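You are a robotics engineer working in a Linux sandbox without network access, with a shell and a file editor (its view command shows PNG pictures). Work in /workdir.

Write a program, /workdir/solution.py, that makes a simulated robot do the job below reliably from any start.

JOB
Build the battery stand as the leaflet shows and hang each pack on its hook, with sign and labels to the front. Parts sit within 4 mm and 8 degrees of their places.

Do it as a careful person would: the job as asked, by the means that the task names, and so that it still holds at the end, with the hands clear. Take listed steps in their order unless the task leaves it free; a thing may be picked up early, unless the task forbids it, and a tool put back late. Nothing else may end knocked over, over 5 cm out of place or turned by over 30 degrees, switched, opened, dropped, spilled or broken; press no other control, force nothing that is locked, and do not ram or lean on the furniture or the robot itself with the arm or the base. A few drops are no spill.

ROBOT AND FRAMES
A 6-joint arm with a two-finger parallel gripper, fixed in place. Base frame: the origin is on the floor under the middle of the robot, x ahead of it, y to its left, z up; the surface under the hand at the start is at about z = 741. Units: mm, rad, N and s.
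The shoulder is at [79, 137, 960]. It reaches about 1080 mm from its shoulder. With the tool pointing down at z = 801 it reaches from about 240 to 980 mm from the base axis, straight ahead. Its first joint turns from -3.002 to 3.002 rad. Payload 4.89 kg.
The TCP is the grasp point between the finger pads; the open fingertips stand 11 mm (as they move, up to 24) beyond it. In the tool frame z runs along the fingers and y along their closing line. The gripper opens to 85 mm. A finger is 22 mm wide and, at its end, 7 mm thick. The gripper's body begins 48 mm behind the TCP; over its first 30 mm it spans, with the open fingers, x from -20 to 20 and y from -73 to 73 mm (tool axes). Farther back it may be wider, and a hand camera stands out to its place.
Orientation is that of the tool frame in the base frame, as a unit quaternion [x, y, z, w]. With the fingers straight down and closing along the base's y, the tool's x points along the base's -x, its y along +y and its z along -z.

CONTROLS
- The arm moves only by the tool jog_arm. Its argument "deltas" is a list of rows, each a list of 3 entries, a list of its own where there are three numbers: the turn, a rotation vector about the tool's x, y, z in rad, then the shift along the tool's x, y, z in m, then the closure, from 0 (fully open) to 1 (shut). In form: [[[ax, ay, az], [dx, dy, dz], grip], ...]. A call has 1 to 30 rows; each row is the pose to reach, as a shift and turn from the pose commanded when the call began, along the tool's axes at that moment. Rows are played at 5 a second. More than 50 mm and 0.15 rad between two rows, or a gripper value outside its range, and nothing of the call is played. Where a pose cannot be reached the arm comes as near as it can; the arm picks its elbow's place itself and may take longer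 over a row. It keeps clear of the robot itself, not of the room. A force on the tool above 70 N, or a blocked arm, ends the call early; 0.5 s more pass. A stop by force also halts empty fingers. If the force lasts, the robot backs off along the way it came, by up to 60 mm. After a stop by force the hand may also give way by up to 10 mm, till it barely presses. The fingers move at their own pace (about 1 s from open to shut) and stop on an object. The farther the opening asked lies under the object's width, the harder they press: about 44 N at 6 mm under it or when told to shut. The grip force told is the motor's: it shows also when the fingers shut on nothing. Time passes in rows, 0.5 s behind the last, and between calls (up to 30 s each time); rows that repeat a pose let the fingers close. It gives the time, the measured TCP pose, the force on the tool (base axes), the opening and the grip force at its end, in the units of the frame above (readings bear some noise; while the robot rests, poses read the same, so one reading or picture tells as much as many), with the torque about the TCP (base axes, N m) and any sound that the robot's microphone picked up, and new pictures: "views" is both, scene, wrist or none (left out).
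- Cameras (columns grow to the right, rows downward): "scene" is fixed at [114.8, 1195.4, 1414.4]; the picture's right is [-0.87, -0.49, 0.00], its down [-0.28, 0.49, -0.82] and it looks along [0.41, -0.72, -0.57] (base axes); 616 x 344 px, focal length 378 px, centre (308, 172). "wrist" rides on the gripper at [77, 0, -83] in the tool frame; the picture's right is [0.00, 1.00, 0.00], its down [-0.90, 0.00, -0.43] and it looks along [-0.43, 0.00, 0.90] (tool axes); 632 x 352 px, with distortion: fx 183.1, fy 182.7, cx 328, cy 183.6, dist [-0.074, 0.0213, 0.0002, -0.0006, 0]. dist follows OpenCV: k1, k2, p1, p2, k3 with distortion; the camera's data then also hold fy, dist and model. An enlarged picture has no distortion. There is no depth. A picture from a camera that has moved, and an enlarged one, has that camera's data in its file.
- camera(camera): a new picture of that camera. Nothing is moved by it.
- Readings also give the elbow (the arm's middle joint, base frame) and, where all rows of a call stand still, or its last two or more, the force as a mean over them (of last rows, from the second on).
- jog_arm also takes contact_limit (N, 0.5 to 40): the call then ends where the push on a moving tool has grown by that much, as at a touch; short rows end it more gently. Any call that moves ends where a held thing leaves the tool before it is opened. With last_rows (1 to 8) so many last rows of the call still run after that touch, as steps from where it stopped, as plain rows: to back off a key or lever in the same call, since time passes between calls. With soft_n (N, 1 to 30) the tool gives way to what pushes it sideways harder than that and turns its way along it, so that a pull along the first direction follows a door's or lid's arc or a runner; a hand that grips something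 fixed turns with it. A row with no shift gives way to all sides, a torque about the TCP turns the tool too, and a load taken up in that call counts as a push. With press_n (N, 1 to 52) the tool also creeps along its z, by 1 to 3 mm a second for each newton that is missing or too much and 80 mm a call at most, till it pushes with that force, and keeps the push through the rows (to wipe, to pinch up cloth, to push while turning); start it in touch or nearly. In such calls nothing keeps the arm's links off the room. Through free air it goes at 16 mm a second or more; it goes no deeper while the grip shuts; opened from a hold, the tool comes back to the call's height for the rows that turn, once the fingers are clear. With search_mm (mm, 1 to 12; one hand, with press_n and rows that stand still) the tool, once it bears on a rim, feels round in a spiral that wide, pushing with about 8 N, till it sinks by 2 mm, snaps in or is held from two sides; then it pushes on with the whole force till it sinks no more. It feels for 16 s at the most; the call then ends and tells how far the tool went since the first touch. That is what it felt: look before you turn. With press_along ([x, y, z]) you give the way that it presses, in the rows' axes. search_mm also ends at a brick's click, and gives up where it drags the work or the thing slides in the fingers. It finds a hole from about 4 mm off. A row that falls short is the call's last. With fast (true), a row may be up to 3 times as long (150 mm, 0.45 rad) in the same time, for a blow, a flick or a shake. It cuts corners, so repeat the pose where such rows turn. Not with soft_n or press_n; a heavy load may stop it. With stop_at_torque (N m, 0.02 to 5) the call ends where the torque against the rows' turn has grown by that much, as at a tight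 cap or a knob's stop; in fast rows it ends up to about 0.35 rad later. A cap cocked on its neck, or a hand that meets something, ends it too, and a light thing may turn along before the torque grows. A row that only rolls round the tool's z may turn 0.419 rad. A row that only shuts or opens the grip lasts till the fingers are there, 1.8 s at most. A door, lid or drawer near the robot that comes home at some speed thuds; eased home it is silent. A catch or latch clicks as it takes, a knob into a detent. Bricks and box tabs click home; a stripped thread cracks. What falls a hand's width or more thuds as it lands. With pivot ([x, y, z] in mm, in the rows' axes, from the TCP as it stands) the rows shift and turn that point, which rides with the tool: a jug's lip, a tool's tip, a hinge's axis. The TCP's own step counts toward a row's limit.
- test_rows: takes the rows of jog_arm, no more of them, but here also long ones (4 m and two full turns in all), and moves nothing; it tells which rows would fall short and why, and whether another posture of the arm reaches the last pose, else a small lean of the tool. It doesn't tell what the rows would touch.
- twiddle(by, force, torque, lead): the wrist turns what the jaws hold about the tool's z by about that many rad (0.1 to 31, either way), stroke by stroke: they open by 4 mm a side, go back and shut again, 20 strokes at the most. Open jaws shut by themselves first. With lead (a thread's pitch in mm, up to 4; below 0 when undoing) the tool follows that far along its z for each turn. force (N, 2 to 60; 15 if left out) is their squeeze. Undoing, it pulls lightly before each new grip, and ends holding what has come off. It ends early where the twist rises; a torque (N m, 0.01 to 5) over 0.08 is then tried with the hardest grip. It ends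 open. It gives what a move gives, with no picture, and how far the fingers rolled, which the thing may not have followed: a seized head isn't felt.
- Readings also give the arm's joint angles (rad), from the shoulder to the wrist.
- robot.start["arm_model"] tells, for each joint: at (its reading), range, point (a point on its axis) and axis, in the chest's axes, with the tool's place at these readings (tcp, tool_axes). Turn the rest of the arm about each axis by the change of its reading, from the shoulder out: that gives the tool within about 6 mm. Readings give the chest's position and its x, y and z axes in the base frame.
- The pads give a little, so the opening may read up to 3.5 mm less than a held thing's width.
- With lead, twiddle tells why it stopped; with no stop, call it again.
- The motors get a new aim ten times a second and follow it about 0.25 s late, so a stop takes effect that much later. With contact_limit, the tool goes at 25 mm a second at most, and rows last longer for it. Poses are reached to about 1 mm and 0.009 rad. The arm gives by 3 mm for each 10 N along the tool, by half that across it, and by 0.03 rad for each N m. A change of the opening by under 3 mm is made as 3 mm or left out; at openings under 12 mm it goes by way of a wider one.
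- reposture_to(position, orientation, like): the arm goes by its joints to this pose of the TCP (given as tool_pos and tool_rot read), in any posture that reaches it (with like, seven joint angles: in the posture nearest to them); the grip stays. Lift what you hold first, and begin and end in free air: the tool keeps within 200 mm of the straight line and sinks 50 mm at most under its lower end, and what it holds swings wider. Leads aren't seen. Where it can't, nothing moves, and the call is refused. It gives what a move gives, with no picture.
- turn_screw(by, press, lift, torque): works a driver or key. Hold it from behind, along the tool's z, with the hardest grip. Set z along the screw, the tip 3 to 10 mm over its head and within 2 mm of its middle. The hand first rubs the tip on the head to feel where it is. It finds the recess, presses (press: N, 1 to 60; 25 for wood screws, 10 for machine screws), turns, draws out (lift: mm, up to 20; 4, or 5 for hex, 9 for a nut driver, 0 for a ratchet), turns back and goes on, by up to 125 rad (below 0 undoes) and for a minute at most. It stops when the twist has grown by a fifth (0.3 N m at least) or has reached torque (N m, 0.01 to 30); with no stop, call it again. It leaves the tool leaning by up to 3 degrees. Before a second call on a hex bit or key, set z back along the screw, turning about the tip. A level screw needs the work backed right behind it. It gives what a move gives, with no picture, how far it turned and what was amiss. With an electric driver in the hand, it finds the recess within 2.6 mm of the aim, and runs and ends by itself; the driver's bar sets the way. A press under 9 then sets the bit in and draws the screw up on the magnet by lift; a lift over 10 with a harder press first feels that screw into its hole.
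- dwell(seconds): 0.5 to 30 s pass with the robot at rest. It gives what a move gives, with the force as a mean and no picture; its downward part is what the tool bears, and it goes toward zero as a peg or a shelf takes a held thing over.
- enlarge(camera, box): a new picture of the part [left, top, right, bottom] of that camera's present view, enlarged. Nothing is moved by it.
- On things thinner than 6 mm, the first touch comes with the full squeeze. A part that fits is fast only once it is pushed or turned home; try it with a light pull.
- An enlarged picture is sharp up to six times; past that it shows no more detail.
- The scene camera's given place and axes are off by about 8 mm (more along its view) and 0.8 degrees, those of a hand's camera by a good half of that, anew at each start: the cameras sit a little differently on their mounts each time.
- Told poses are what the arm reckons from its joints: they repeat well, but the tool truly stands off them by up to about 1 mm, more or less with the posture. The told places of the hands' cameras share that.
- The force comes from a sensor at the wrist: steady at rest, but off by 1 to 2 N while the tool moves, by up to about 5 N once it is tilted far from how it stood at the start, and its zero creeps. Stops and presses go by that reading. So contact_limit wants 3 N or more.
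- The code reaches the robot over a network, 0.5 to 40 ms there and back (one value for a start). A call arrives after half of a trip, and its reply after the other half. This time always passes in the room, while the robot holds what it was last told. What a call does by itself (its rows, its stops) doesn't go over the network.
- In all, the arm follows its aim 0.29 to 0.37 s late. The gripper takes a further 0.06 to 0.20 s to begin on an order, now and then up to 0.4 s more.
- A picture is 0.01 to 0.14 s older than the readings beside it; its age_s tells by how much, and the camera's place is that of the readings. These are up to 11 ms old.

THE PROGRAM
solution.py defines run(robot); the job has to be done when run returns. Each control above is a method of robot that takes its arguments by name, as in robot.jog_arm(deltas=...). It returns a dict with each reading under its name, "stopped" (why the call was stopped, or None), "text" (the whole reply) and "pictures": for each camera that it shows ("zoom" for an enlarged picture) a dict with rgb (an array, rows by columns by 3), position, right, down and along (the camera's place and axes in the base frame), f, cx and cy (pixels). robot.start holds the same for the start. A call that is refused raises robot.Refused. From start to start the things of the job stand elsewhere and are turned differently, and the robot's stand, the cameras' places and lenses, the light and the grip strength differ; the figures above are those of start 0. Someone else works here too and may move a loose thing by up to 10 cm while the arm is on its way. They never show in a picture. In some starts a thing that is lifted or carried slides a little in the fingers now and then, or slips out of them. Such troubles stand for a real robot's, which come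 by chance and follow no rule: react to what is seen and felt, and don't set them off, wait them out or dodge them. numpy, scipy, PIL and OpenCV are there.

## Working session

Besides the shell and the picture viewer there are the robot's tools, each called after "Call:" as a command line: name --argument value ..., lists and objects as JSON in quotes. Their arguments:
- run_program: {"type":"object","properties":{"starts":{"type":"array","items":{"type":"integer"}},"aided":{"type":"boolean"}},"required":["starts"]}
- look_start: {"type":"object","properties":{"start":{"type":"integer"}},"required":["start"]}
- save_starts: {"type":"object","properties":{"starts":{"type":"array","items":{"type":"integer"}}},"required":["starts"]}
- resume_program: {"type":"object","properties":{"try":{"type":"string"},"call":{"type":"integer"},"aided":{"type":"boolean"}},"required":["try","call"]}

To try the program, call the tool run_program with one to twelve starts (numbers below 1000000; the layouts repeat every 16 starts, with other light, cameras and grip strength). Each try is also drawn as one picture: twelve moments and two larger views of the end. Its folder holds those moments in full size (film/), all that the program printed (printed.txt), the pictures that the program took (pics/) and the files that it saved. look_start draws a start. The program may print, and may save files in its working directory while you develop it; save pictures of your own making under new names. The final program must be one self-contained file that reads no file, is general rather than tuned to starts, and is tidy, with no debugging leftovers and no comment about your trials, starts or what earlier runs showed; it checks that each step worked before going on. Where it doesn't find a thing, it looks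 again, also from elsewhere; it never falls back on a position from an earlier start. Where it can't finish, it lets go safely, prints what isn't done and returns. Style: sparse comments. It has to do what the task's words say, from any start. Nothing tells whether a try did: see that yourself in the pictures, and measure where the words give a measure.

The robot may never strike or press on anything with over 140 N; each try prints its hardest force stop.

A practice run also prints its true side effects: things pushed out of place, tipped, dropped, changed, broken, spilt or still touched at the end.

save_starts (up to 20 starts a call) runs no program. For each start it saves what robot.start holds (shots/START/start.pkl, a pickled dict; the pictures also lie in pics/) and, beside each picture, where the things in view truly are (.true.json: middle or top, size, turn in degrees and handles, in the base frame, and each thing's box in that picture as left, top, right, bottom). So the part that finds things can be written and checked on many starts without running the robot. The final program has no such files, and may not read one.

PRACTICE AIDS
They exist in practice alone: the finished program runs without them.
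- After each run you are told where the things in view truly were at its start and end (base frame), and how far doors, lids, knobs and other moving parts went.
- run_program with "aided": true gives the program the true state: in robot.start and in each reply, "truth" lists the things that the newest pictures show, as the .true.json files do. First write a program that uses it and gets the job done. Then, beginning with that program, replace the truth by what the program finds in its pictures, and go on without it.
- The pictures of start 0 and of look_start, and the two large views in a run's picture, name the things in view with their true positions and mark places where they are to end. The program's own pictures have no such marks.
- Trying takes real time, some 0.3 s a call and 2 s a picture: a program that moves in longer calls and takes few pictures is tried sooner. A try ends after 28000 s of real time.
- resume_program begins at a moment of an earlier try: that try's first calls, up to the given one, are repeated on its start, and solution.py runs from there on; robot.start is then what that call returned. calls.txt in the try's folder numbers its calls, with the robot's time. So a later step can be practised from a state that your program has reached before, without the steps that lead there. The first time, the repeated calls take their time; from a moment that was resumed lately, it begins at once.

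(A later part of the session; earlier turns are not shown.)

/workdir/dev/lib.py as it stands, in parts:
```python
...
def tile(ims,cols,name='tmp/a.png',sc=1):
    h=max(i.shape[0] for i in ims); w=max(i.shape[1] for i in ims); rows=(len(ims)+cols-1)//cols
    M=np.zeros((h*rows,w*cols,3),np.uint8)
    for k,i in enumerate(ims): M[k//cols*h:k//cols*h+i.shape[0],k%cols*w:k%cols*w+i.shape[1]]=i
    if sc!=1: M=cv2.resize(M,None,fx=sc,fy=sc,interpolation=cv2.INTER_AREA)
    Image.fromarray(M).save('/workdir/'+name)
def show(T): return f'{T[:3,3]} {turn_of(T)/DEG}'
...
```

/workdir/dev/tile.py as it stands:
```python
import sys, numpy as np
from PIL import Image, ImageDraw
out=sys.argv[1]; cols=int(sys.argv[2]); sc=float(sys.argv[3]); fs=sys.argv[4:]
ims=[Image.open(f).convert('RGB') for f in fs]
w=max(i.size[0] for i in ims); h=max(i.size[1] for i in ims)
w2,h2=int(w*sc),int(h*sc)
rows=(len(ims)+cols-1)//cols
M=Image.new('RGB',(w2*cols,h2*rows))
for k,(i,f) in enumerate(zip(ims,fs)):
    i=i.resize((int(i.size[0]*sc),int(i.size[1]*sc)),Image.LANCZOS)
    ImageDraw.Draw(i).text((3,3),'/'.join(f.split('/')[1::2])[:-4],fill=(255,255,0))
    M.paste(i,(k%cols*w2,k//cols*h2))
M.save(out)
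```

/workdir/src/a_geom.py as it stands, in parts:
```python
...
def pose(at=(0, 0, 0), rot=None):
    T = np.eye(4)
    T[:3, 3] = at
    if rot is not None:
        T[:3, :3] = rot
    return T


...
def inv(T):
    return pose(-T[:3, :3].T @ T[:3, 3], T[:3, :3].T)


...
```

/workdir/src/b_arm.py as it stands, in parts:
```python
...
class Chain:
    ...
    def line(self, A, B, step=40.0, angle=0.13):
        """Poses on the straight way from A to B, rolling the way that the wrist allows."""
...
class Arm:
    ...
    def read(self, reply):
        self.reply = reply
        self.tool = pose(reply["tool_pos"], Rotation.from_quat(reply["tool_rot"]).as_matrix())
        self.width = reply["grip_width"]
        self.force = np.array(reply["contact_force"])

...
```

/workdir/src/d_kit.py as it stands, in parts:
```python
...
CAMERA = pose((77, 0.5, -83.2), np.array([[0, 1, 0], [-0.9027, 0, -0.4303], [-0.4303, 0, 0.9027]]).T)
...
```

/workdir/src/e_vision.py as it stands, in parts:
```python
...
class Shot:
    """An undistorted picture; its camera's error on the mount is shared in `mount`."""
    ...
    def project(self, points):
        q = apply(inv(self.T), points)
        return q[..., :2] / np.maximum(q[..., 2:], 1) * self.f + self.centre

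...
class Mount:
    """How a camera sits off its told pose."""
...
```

View /workdir/tmp/a.png

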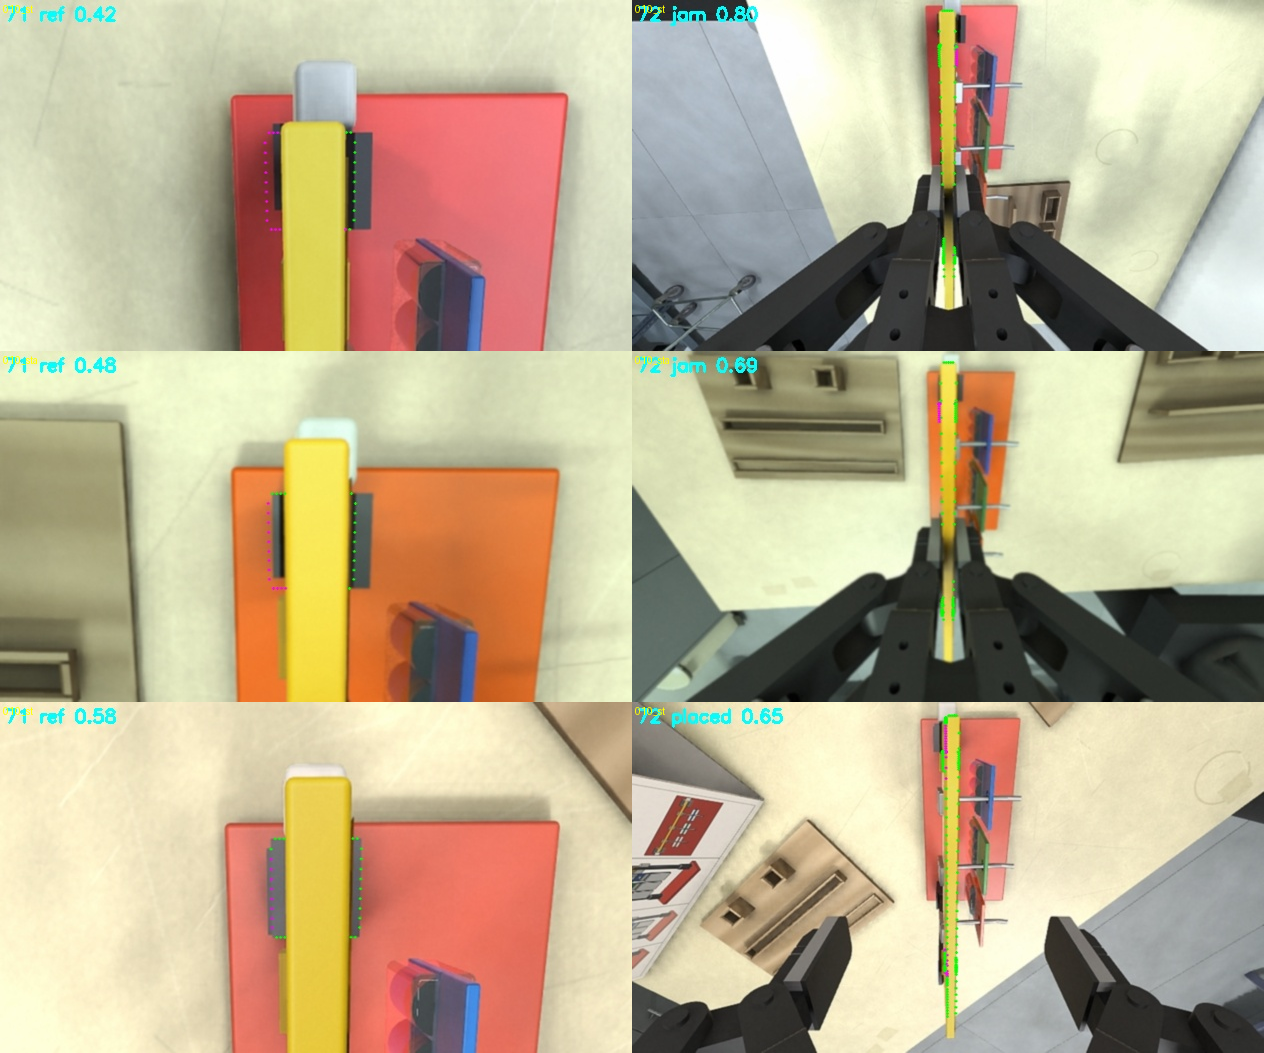

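```bash
cd /workdir && python - <<'E'
import re,glob,numpy as np,collections,pickle
np.set_printoptions(precision=2,suppress=True,linewidth=170)
D=collections.defaultdict(list)
for f in glob.glob('runs/010_*/printed.txt'):
    cur='foot'
    for l in open(f):
        if l.startswith('====='): cur=l.split()[1]
        m=re.match(r'\d+ fit (\w+) (\S+) .*?ERR \[(.*?)\] yaw (\S+)',l)
        if m: e=np.array(m[3].split(),float); D[cur,m[1]].append([float(m[2]),np.hypot(*e[:2]),e[2],abs(float(m[4]))])
for k,v in D.items():
    v=np.array(v); print(k,len(v),'score',np.percentile(v[:,0],[0,10,50]),'xy',np.percentile(v[:,1],[50,90,100]),'z',np.percentile(v[:,2],[0,50,100]),'yaw',np.percentile(v[:,3],[50,100]))
d=pickle.load(open('shots/0/start.pkl','rb')); print(d['arm_model'])
print([list(map(int,pickle.load(open(f'shots/{s}/start.pkl','rb'))['tool_pos'])) for s in range(18)])
E
ls runs/010_start1/pics | head -8; cat runs/010_start1/pics/005_zoom.json; du -sh runs; df -h . | tail -1
```

```text
('foot', 'foot') 12 score [0.79 0.79 0.86] xy [0.65 1.11 1.14] z [-0.9 -0.1  1.1] yaw [0.2 0.4]
('foot', 'joint') 12 score [0.82 0.83 0.85] xy [0.71 1.11 1.12] z [-0.6   0.05  1.3 ] yaw [0.2 0.3]
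('post', 'side') 22 score [0.59 0.6  0.69] xy [0.74 1.19 1.66] z [-1.   -0.05  0.8 ] yaw [0.3 0.7]
('post', 'pre') 22 score [0.6  0.63 0.67] xy [0.64 1.06 1.08] z [-0.9  0.4  2. ] yaw [0.25 0.7 ]
('post', 'lifted') 22 score [0.49 0.58 0.69] xy [0.63 1.   1.92] z [-0.8  0.5 22. ] yaw [0.25 0.5 ]
('post', 'hover') 22 score [0.5  0.59 0.66] xy [0.56 0.94 1.55] z [-0.5  0.3 22.1] yaw [0.2 0.8]
('post', 'ref') 22 score [0.75 0.78 0.86] xy [0.55 1.08 1.39] z [-0.8   0.05  1.3 ] yaw [0.2 0.4]
('post', 'placed') 20 score [0.69 0.71 0.73] xy [0.83 1.01 1.14] z [-0.9  0.2  1.3] yaw [0.2 0.6]
('post', 'target') 20 score [0.67 0.69 0.72] xy [0.71 1.08 1.08] z [-1.    0.25  1.3 ] yaw [0.2 0.7]
('bar', 'side') 10 score [0.48 0.54 0.6 ] xy [0.7  1.   1.08] z [-1.3 -0.5  1.8] yaw [0.25 0.5 ]
('bar', 'pre') 10 score [0.58 0.62 0.67] xy [0.67 0.88 1.02] z [-1.1 -0.2  2.2] yaw [0.25 0.5 ]
('bar', 'lifted') 10 score [0.5  0.62 0.67] xy [0.48 0.96 1.06] z [-0.7   0.05  1.  ] yaw [0.15 0.6 ]
('bar', 'hover') 9 score [0.56 0.58 0.64] xy [0.45 1.01 1.04] z [-1.   0.3  0.7] yaw [0.3 0.6]
('bar', 'ref') 9 score [0.46 0.55 0.85] xy [0.64 1.02 1.04] z [-0.9  0.4  1.4] yaw [0.2 0.6]
('bar', 'placed') 9 score [0.65 0.67 0.72] xy [0.63 1.37 1.49] z [-1.1  0.   0.9] yaw [0.2 0.5]
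('bar', 'target') 9 score [0.23 0.41 0.51] xy [0.76 1.02 1.04] z [-1.5 -0.2  1.1] yaw [0.2 0.5]
('hook', 'side') 27 score [0.47 0.53 0.59] xy [0.91 1.68 2.04] z [-0.4  0.2  1.1] yaw [0.4 2.1]
('hook', 'pre') 27 score [0.37 0.39 0.49] xy [0.67 1.53 2.22] z [-0.9  0.2  2. ] yaw [0.4 2.2]
('hook', 'lifted') 27 score [0.09 0.26 0.42] xy [0.63 1.06 1.63] z [-1.6  0.1  1.5] yaw [0.3 0.6]
('hook', 'hover') 27 score [0.27 0.31 0.38] xy [0.54 0.99 1.71] z [-1.9  0.   1.4] yaw [0.2 0.5]
('hook', 'ref') 27 score [0.54 0.65 0.68] xy [0.64 1.47 1.66] z [-1.3 -0.2  1.2] yaw [0.2 0.7]
('hook', 'placed') 27 score [0.36 0.44 0.57] xy [0.72 1.42 2.2 ] z [-1.2  0.4  2.9] yaw [0.3 1.9]
('pack', 'target') 27 score [0.39 0.42 0.54] xy [0.45 0.96 1.1 ] z [-0.9  0.7  2.3] yaw [0.2 0.7]
('pack', 'side') 27 score [0.64 0.7  0.82] xy [0.61 1.35 1.52] z [-0.8  0.1  1.2] yaw [0.3 0.6]
('pack', 'pre') 27 score [0.63 0.72 0.8 ] xy [0.6  1.17 1.86] z [-1.   0.5  2.9] yaw [0.4 0.5]
('pack', 'lifted') 27 score [0.68 0.71 0.8 ] xy [0.71 1.04 1.5 ] z [-0.8  0.1  1.4] yaw [0.3 0.7]
('pack', 'hover') 27 score [0.58 0.61 0.77] xy [0.71 1.23 1.65] z [-1.   0.   1.4] yaw [0.2 0.5]
('pack', 'ref') 27 score [0.31 0.35 0.49] xy [0.64 1.26 1.52] z [-0.6  0.4  1.9] yaw [0.3 1.5]
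('pack', 'threaded') 27 score [0.35 0.39 0.47] xy [0.71 1.09 1.22] z [-0.4  0.6  1.9] yaw [0.4 1.3]
('pack', 'placed') 27 score [0.31 0.37 0.59] xy [1.   1.82 2.88] z [-0.9  0.   2.3] yaw [0.4 1.8]
('sign', 'side') 9 score [0.68 0.72 0.74] xy [0.45 1.02 1.28] z [-0.8 -0.3  1.6] yaw [0.2 0.5]
('sign', 'pre') 9 score [0.68 0.7  0.75] xy [0.5  0.89 1.2 ] z [-1.   0.1  1.7] yaw [0.2 0.5]
('sign', 'lifted') 9 score [0.72 0.73 0.77] xy [0.63 0.99 1.51] z [-1.7  0.5  1.3] yaw [0.3 0.5]
('sign', 'hover') 9 score [0.66 0.68 0.74] xy [0.71 1.16 1.28] z [-1.9 -0.1  1.1] yaw [0.3 0.6]
('sign', 'ref') 9 score [0.29 0.39 0.58] xy [0.94 1.59 2.01] z [-0.9  0.3  1.4] yaw [0.2 0.4]
('sign', 'jam') 6 score [0.69 0.69 0.72] xy [0.46 1.06 1.27] z [-1.3  0.   0.9] yaw [0.2 0.3]
('post', 'jam') 2 score [0.53 0.54 0.56] xy [0.55 0.73 0.78] z [ 3.6 12.5 21.4] yaw [0.15 0.2 ]
('sign', 'placed') 3 score [0.65 0.67 0.75] xy [1.17 1.65 1.77] z [-0.2 -0.2  0.1] yaw [0.2 0.3]
{'at': [-0.13596, 0.1494, 0.0, 1.5317, 1.6811, 1.57062, -0.13614], 'range': [[-2.96706, 2.96706], [-1.65806, 1.95477], [0.0, 0.0], [0.03491, 2.86234], [-1.15192, 4.76475], [-2.96706, 2.96706], [-3.05433, 3.05433]], 'point': [[60.0, 0.0, 0.0], [78.7, 136.7, 0.0], [78.7, 136.7, 0.0], [123.7, -1.6, 420.3], [509.7, -54.4, 377.1], [526.9, 71.4, 377.1], [626.0, 57.9, 277.1]], 'axis': [[0.0, 0.0, 1.0], [0.1355, 0.9908, 0.0], [0.0, 0.0, 0.0], [0.1355, 0.9908, 0.0], [-0.1355, -0.9908, 0.0], [-0.9908, 0.1355, 0.0], [0.0, 0.0001, -1.0]], 'slides': [False, False, False, False, False, False, False], 'tcp': [626.0, 57.9, 135.1], 'tool_axes': [[-1.0, -0.0003, 0.0], [-0.0003, 1.0, 0.0001], [0.0, 0.0001, -1.0]]}
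[[626, 57, 1095], [550, -41, 985], [636, -85, 1032], [282, 527, 1023], [274, 354, 1067], [555, 72, 1054], [384, 464, 997], [539, 353, 1065], [197, 598, 1041], [223, -500, 999], [519, 79, 1100], [410, 226, 1036], [521, 175, 1048], [301, 514, 1038], [297, 471, 1011], [414, 230, 1012], [486, 17, 998], [254, 512, 1024]]
000_scene.json
000_scene.png
000_wrist.json
000_wrist.png
001_zoom.json
001_zoom.png
002_zoom.json
002_zoom.png
{"position": [350.8, 290.5, 981.7], "right": [-0.7027, 0.7115, 0.0003], "down": [0.4047, 0.3993, 0.8227], "along": [0.5852, 0.5782, -0.5685], "f": 619.4, "cx": 303.3, "cy": 355.3, "age_s": 0.076}626M	runs
/dev/vda        252G  2.1G   80G   3% /
```

```bash
cd /workdir && grep -n -A14 "===== hook" runs/010_start1/printed.txt | grep " fit " | head -6 | cut -c1-60; python dev/tile.py tmp/a.png 2 1 runs/010_start1/fit026_0.jpg runs/010_start1/fit026_1.jpg runs/010_start1/fit027_0.jpg runs/010_start1/fit028_0.jpg runs/010_start1/fit030_0.jpg runs/010_start1/fit043_0.jpg
```

```text
86-25 fit side 0.61 [ 0.2 -1.3 -0.2] [0.  0.  0.5] ERR [-1.5
88-26 fit pre 0.53 [-0.1 -0.   0.6] [0.2 0.  0.1] ERR [-1.5 
95-27 fit lifted 0.50 [-0.1 -0.1 -0.4] [-0.   0.3 -0. ] ERR 
109-31 fit side 0.58 [ 0.2 -0.9 -0.2] [0.  0.  0.6] ERR [-1.
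111-32 fit pre 0.49 [-0.2 -0.3  1.1] [0.  0.  0.2] ERR [-1.5
118-33 fit lifted 0.44 [-0.1  0.  -0.1] [-0.   0.2 -0. ] ERR
```

View /workdir/tmp/a.png

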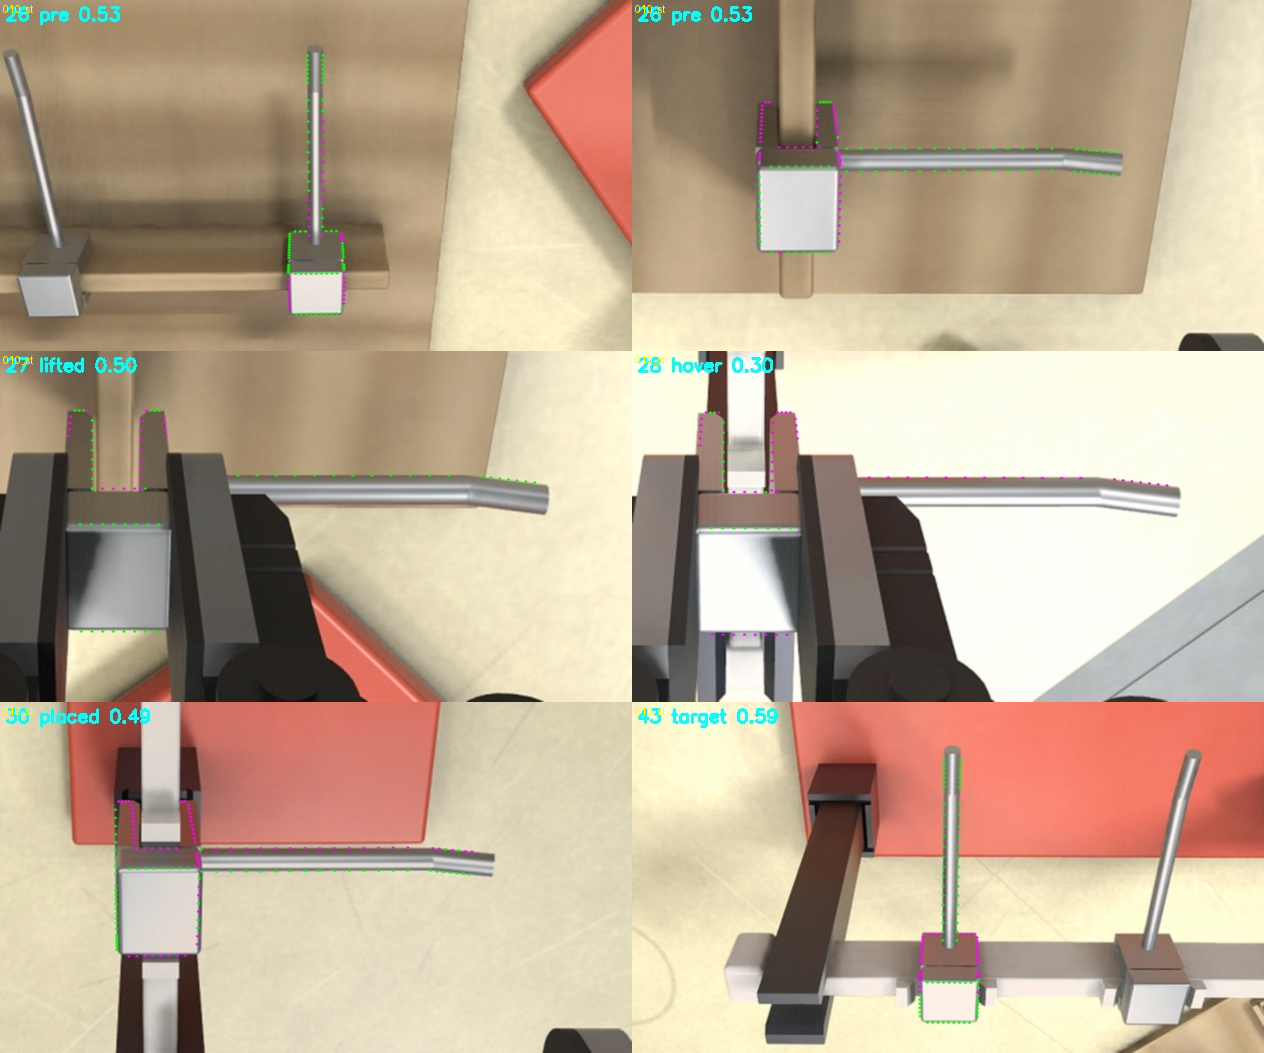

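```bash
cd /workdir && python - <<'E'
exec(open('dev/lib.py').read())
for s in (0,1,3,9,28,45):
    d=pickle.load(open(f'shots/{s}/start.pkl','rb')); w=d['pictures']['wrist']; c=d['pictures']['scene']
    T=pose(d['tool_pos'],Rotation.from_quat(d['tool_rot']).as_matrix())
    print(s,show(inv(CAMERA)@inv(T)@Shot(w,Mount()).told),w['rgb'].shape,{k:v for k,v in w.items() if k in('f','fy','cx','cy','dist','model')},c['rgb'].shape,{k:v for k,v in c.items() if k in('f','fy','cx','cy','dist','model')},d['tool_rot'],d['chest position'])
ims=[pickle.load(open(f'shots/{s}/start.pkl','rb'))['pictures']['scene']['rgb'] for s in (3,5,6,9,11,28)]
tile(ims,2)
E
```

```text
0 [ 0.    0.13 -0.27] [ 0.   -0.06  0.04] (352, 632, 3) {'f': 183.1, 'cx': 328.0, 'cy': 183.6, 'fy': 182.7, 'dist': array([-0.07,  0.02,  0.  , -0.  ,  0.  ]), 'model': 'radial'} (344, 616, 3) {'f': 378.1, 'cx': 308.0, 'cy': 172.0} [0.0, 1.0, 0.0, 0.0] [0.3, -0.0, 960.0]
1 [ 0.19 -0.08  0.02] [ 0.03 -0.06  0.16] (352, 632, 3) {'f': 183.1, 'cx': 328.0, 'cy': 183.6, 'fy': 182.7, 'dist': array([-0.07,  0.02,  0.  , -0.  ,  0.  ]), 'model': 'radial'} (344, 616, 3) {'f': 472.6, 'cx': 308.0, 'cy': 172.0} [-0.001, 1.0, -0.001, -0.001] [-0.0, -0.0, 960.0]
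3 [ 0.15  0.05 -0.03] [-0.02 -0.08 -0.08] (352, 632, 3) {'f': 183.1, 'cx': 328.0, 'cy': 183.6, 'fy': 182.7, 'dist': array([-0.07,  0.02,  0.  , -0.  ,  0.  ]), 'model': 'radial'} (344, 616, 3) {'f': 457.0, 'cx': 308.0, 'cy': 172.0} [-0.001, 1.0, 0.0, -0.001] [-0.0, -0.1, 960.0]
9 [0.15 0.01 0.22] [-0.01 -0.04  0.05] (352, 632, 3) {'f': 183.1, 'cx': 328.0, 'cy': 183.6, 'fy': 182.7, 'dist': array([-0.07,  0.02,  0.  , -0.  ,  0.  ]), 'model': 'radial'} (344, 616, 3) {'f': 472.6, 'cx': 308.0, 'cy': 172.0} [-0.001, 1.0, 0.0, 0.0] [-0.0, -0.0, 959.8]
28 [0.15 0.14 0.18] [ 0.01 -0.01 -0.07] (352, 632, 3) {'f': 183.1, 'cx': 328.0, 'cy': 183.6, 'fy': 182.7, 'dist': array([-0.07,  0.02,  0.  , -0.  ,  0.  ]), 'model': 'radial'} (344, 616, 3) {'f': 472.6, 'cx': 308.0, 'cy': 172.0} [0.001, 1.0, 0.0, 0.0] [-0.1, -0.2, 960.1]
45 [-0.1   0.14  0.02] [0.01 0.01 0.02] (352, 632, 3) {'f': 183.1, 'cx': 328.0, 'cy': 183.6, 'fy': 182.7, 'dist': array([-0.07,  0.02,  0.  , -0.  ,  0.  ]), 'model': 'radial'} (344, 616, 3) {'f': 411.9, 'cx': 308.0, 'cy': 172.0} [0.0, 1.0, 0.0, -0.001] [0.1, -0.1, 959.9]
```

View /workdir/tmp/a.png

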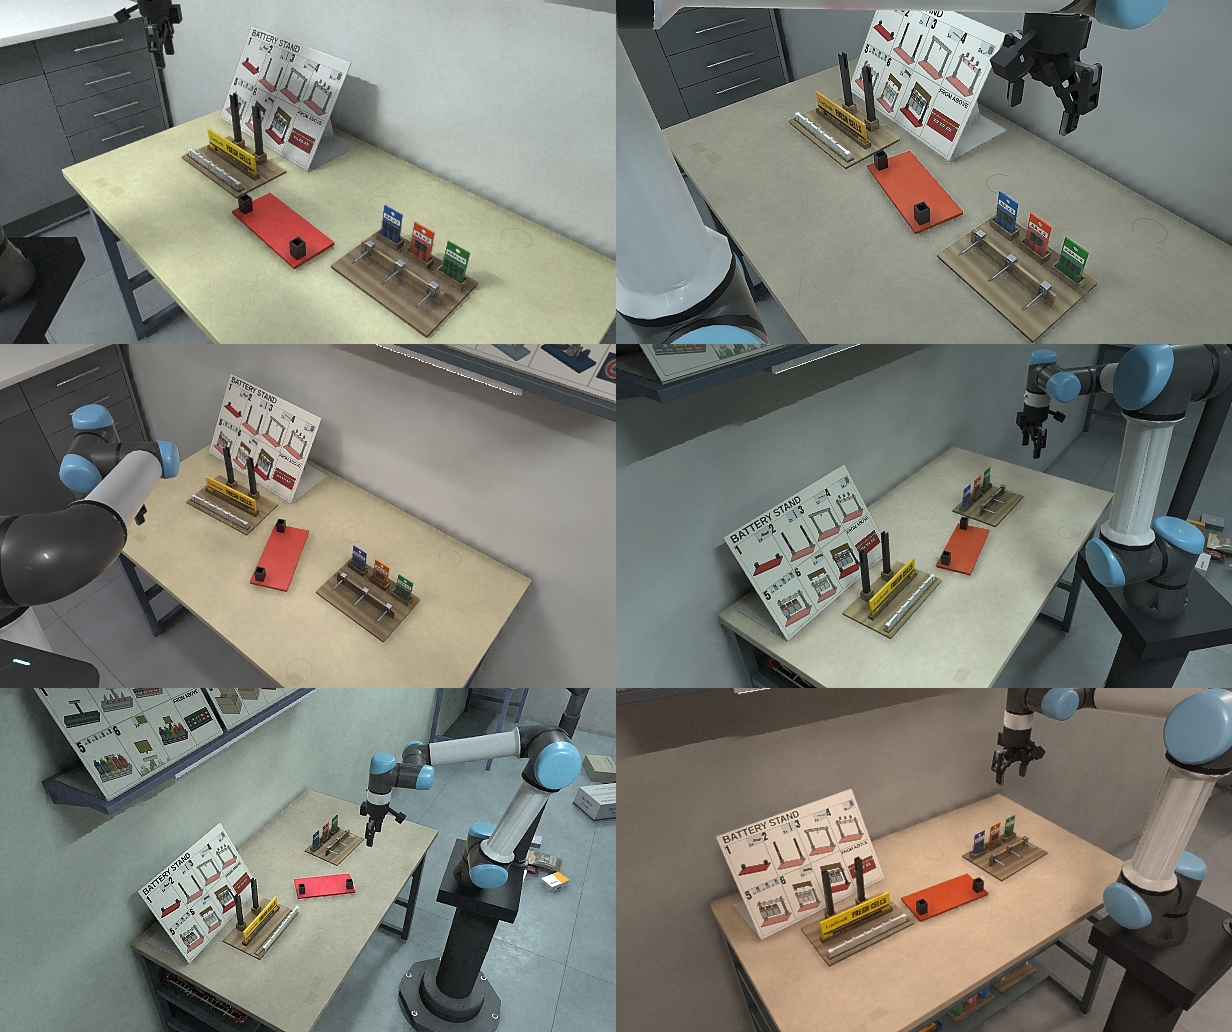

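```bash
cd /workdir && python - <<'E'
exec(open('dev/lib.py').read())
ims=[]
for s in (11,43,27,22):
    c=pickle.load(open(f'shots/{s}/start.pkl','rb'))['pictures']['scene']; sh=Shot(c,Mount()); im=c['rgb'].copy()
    for x,z,col in ((1100,741,(255,0,0)),(1200,741,(0,255,0)),(900,1400,(255,0,0)),(900,1300,(0,255,0)),(1000,1300,(0,0,255)),(1000,1200,(255,255,0)),(400,741,(255,0,0))):
        p=sh.project(np.array([[x,-300,z],[x,800,z]])); cv2.line(im,tuple(p[0].astype(int)),tuple(p[1].astype(int)),col,1)
    ims.append(im)
tile(ims,2)
E
```

```text
(no output)
```

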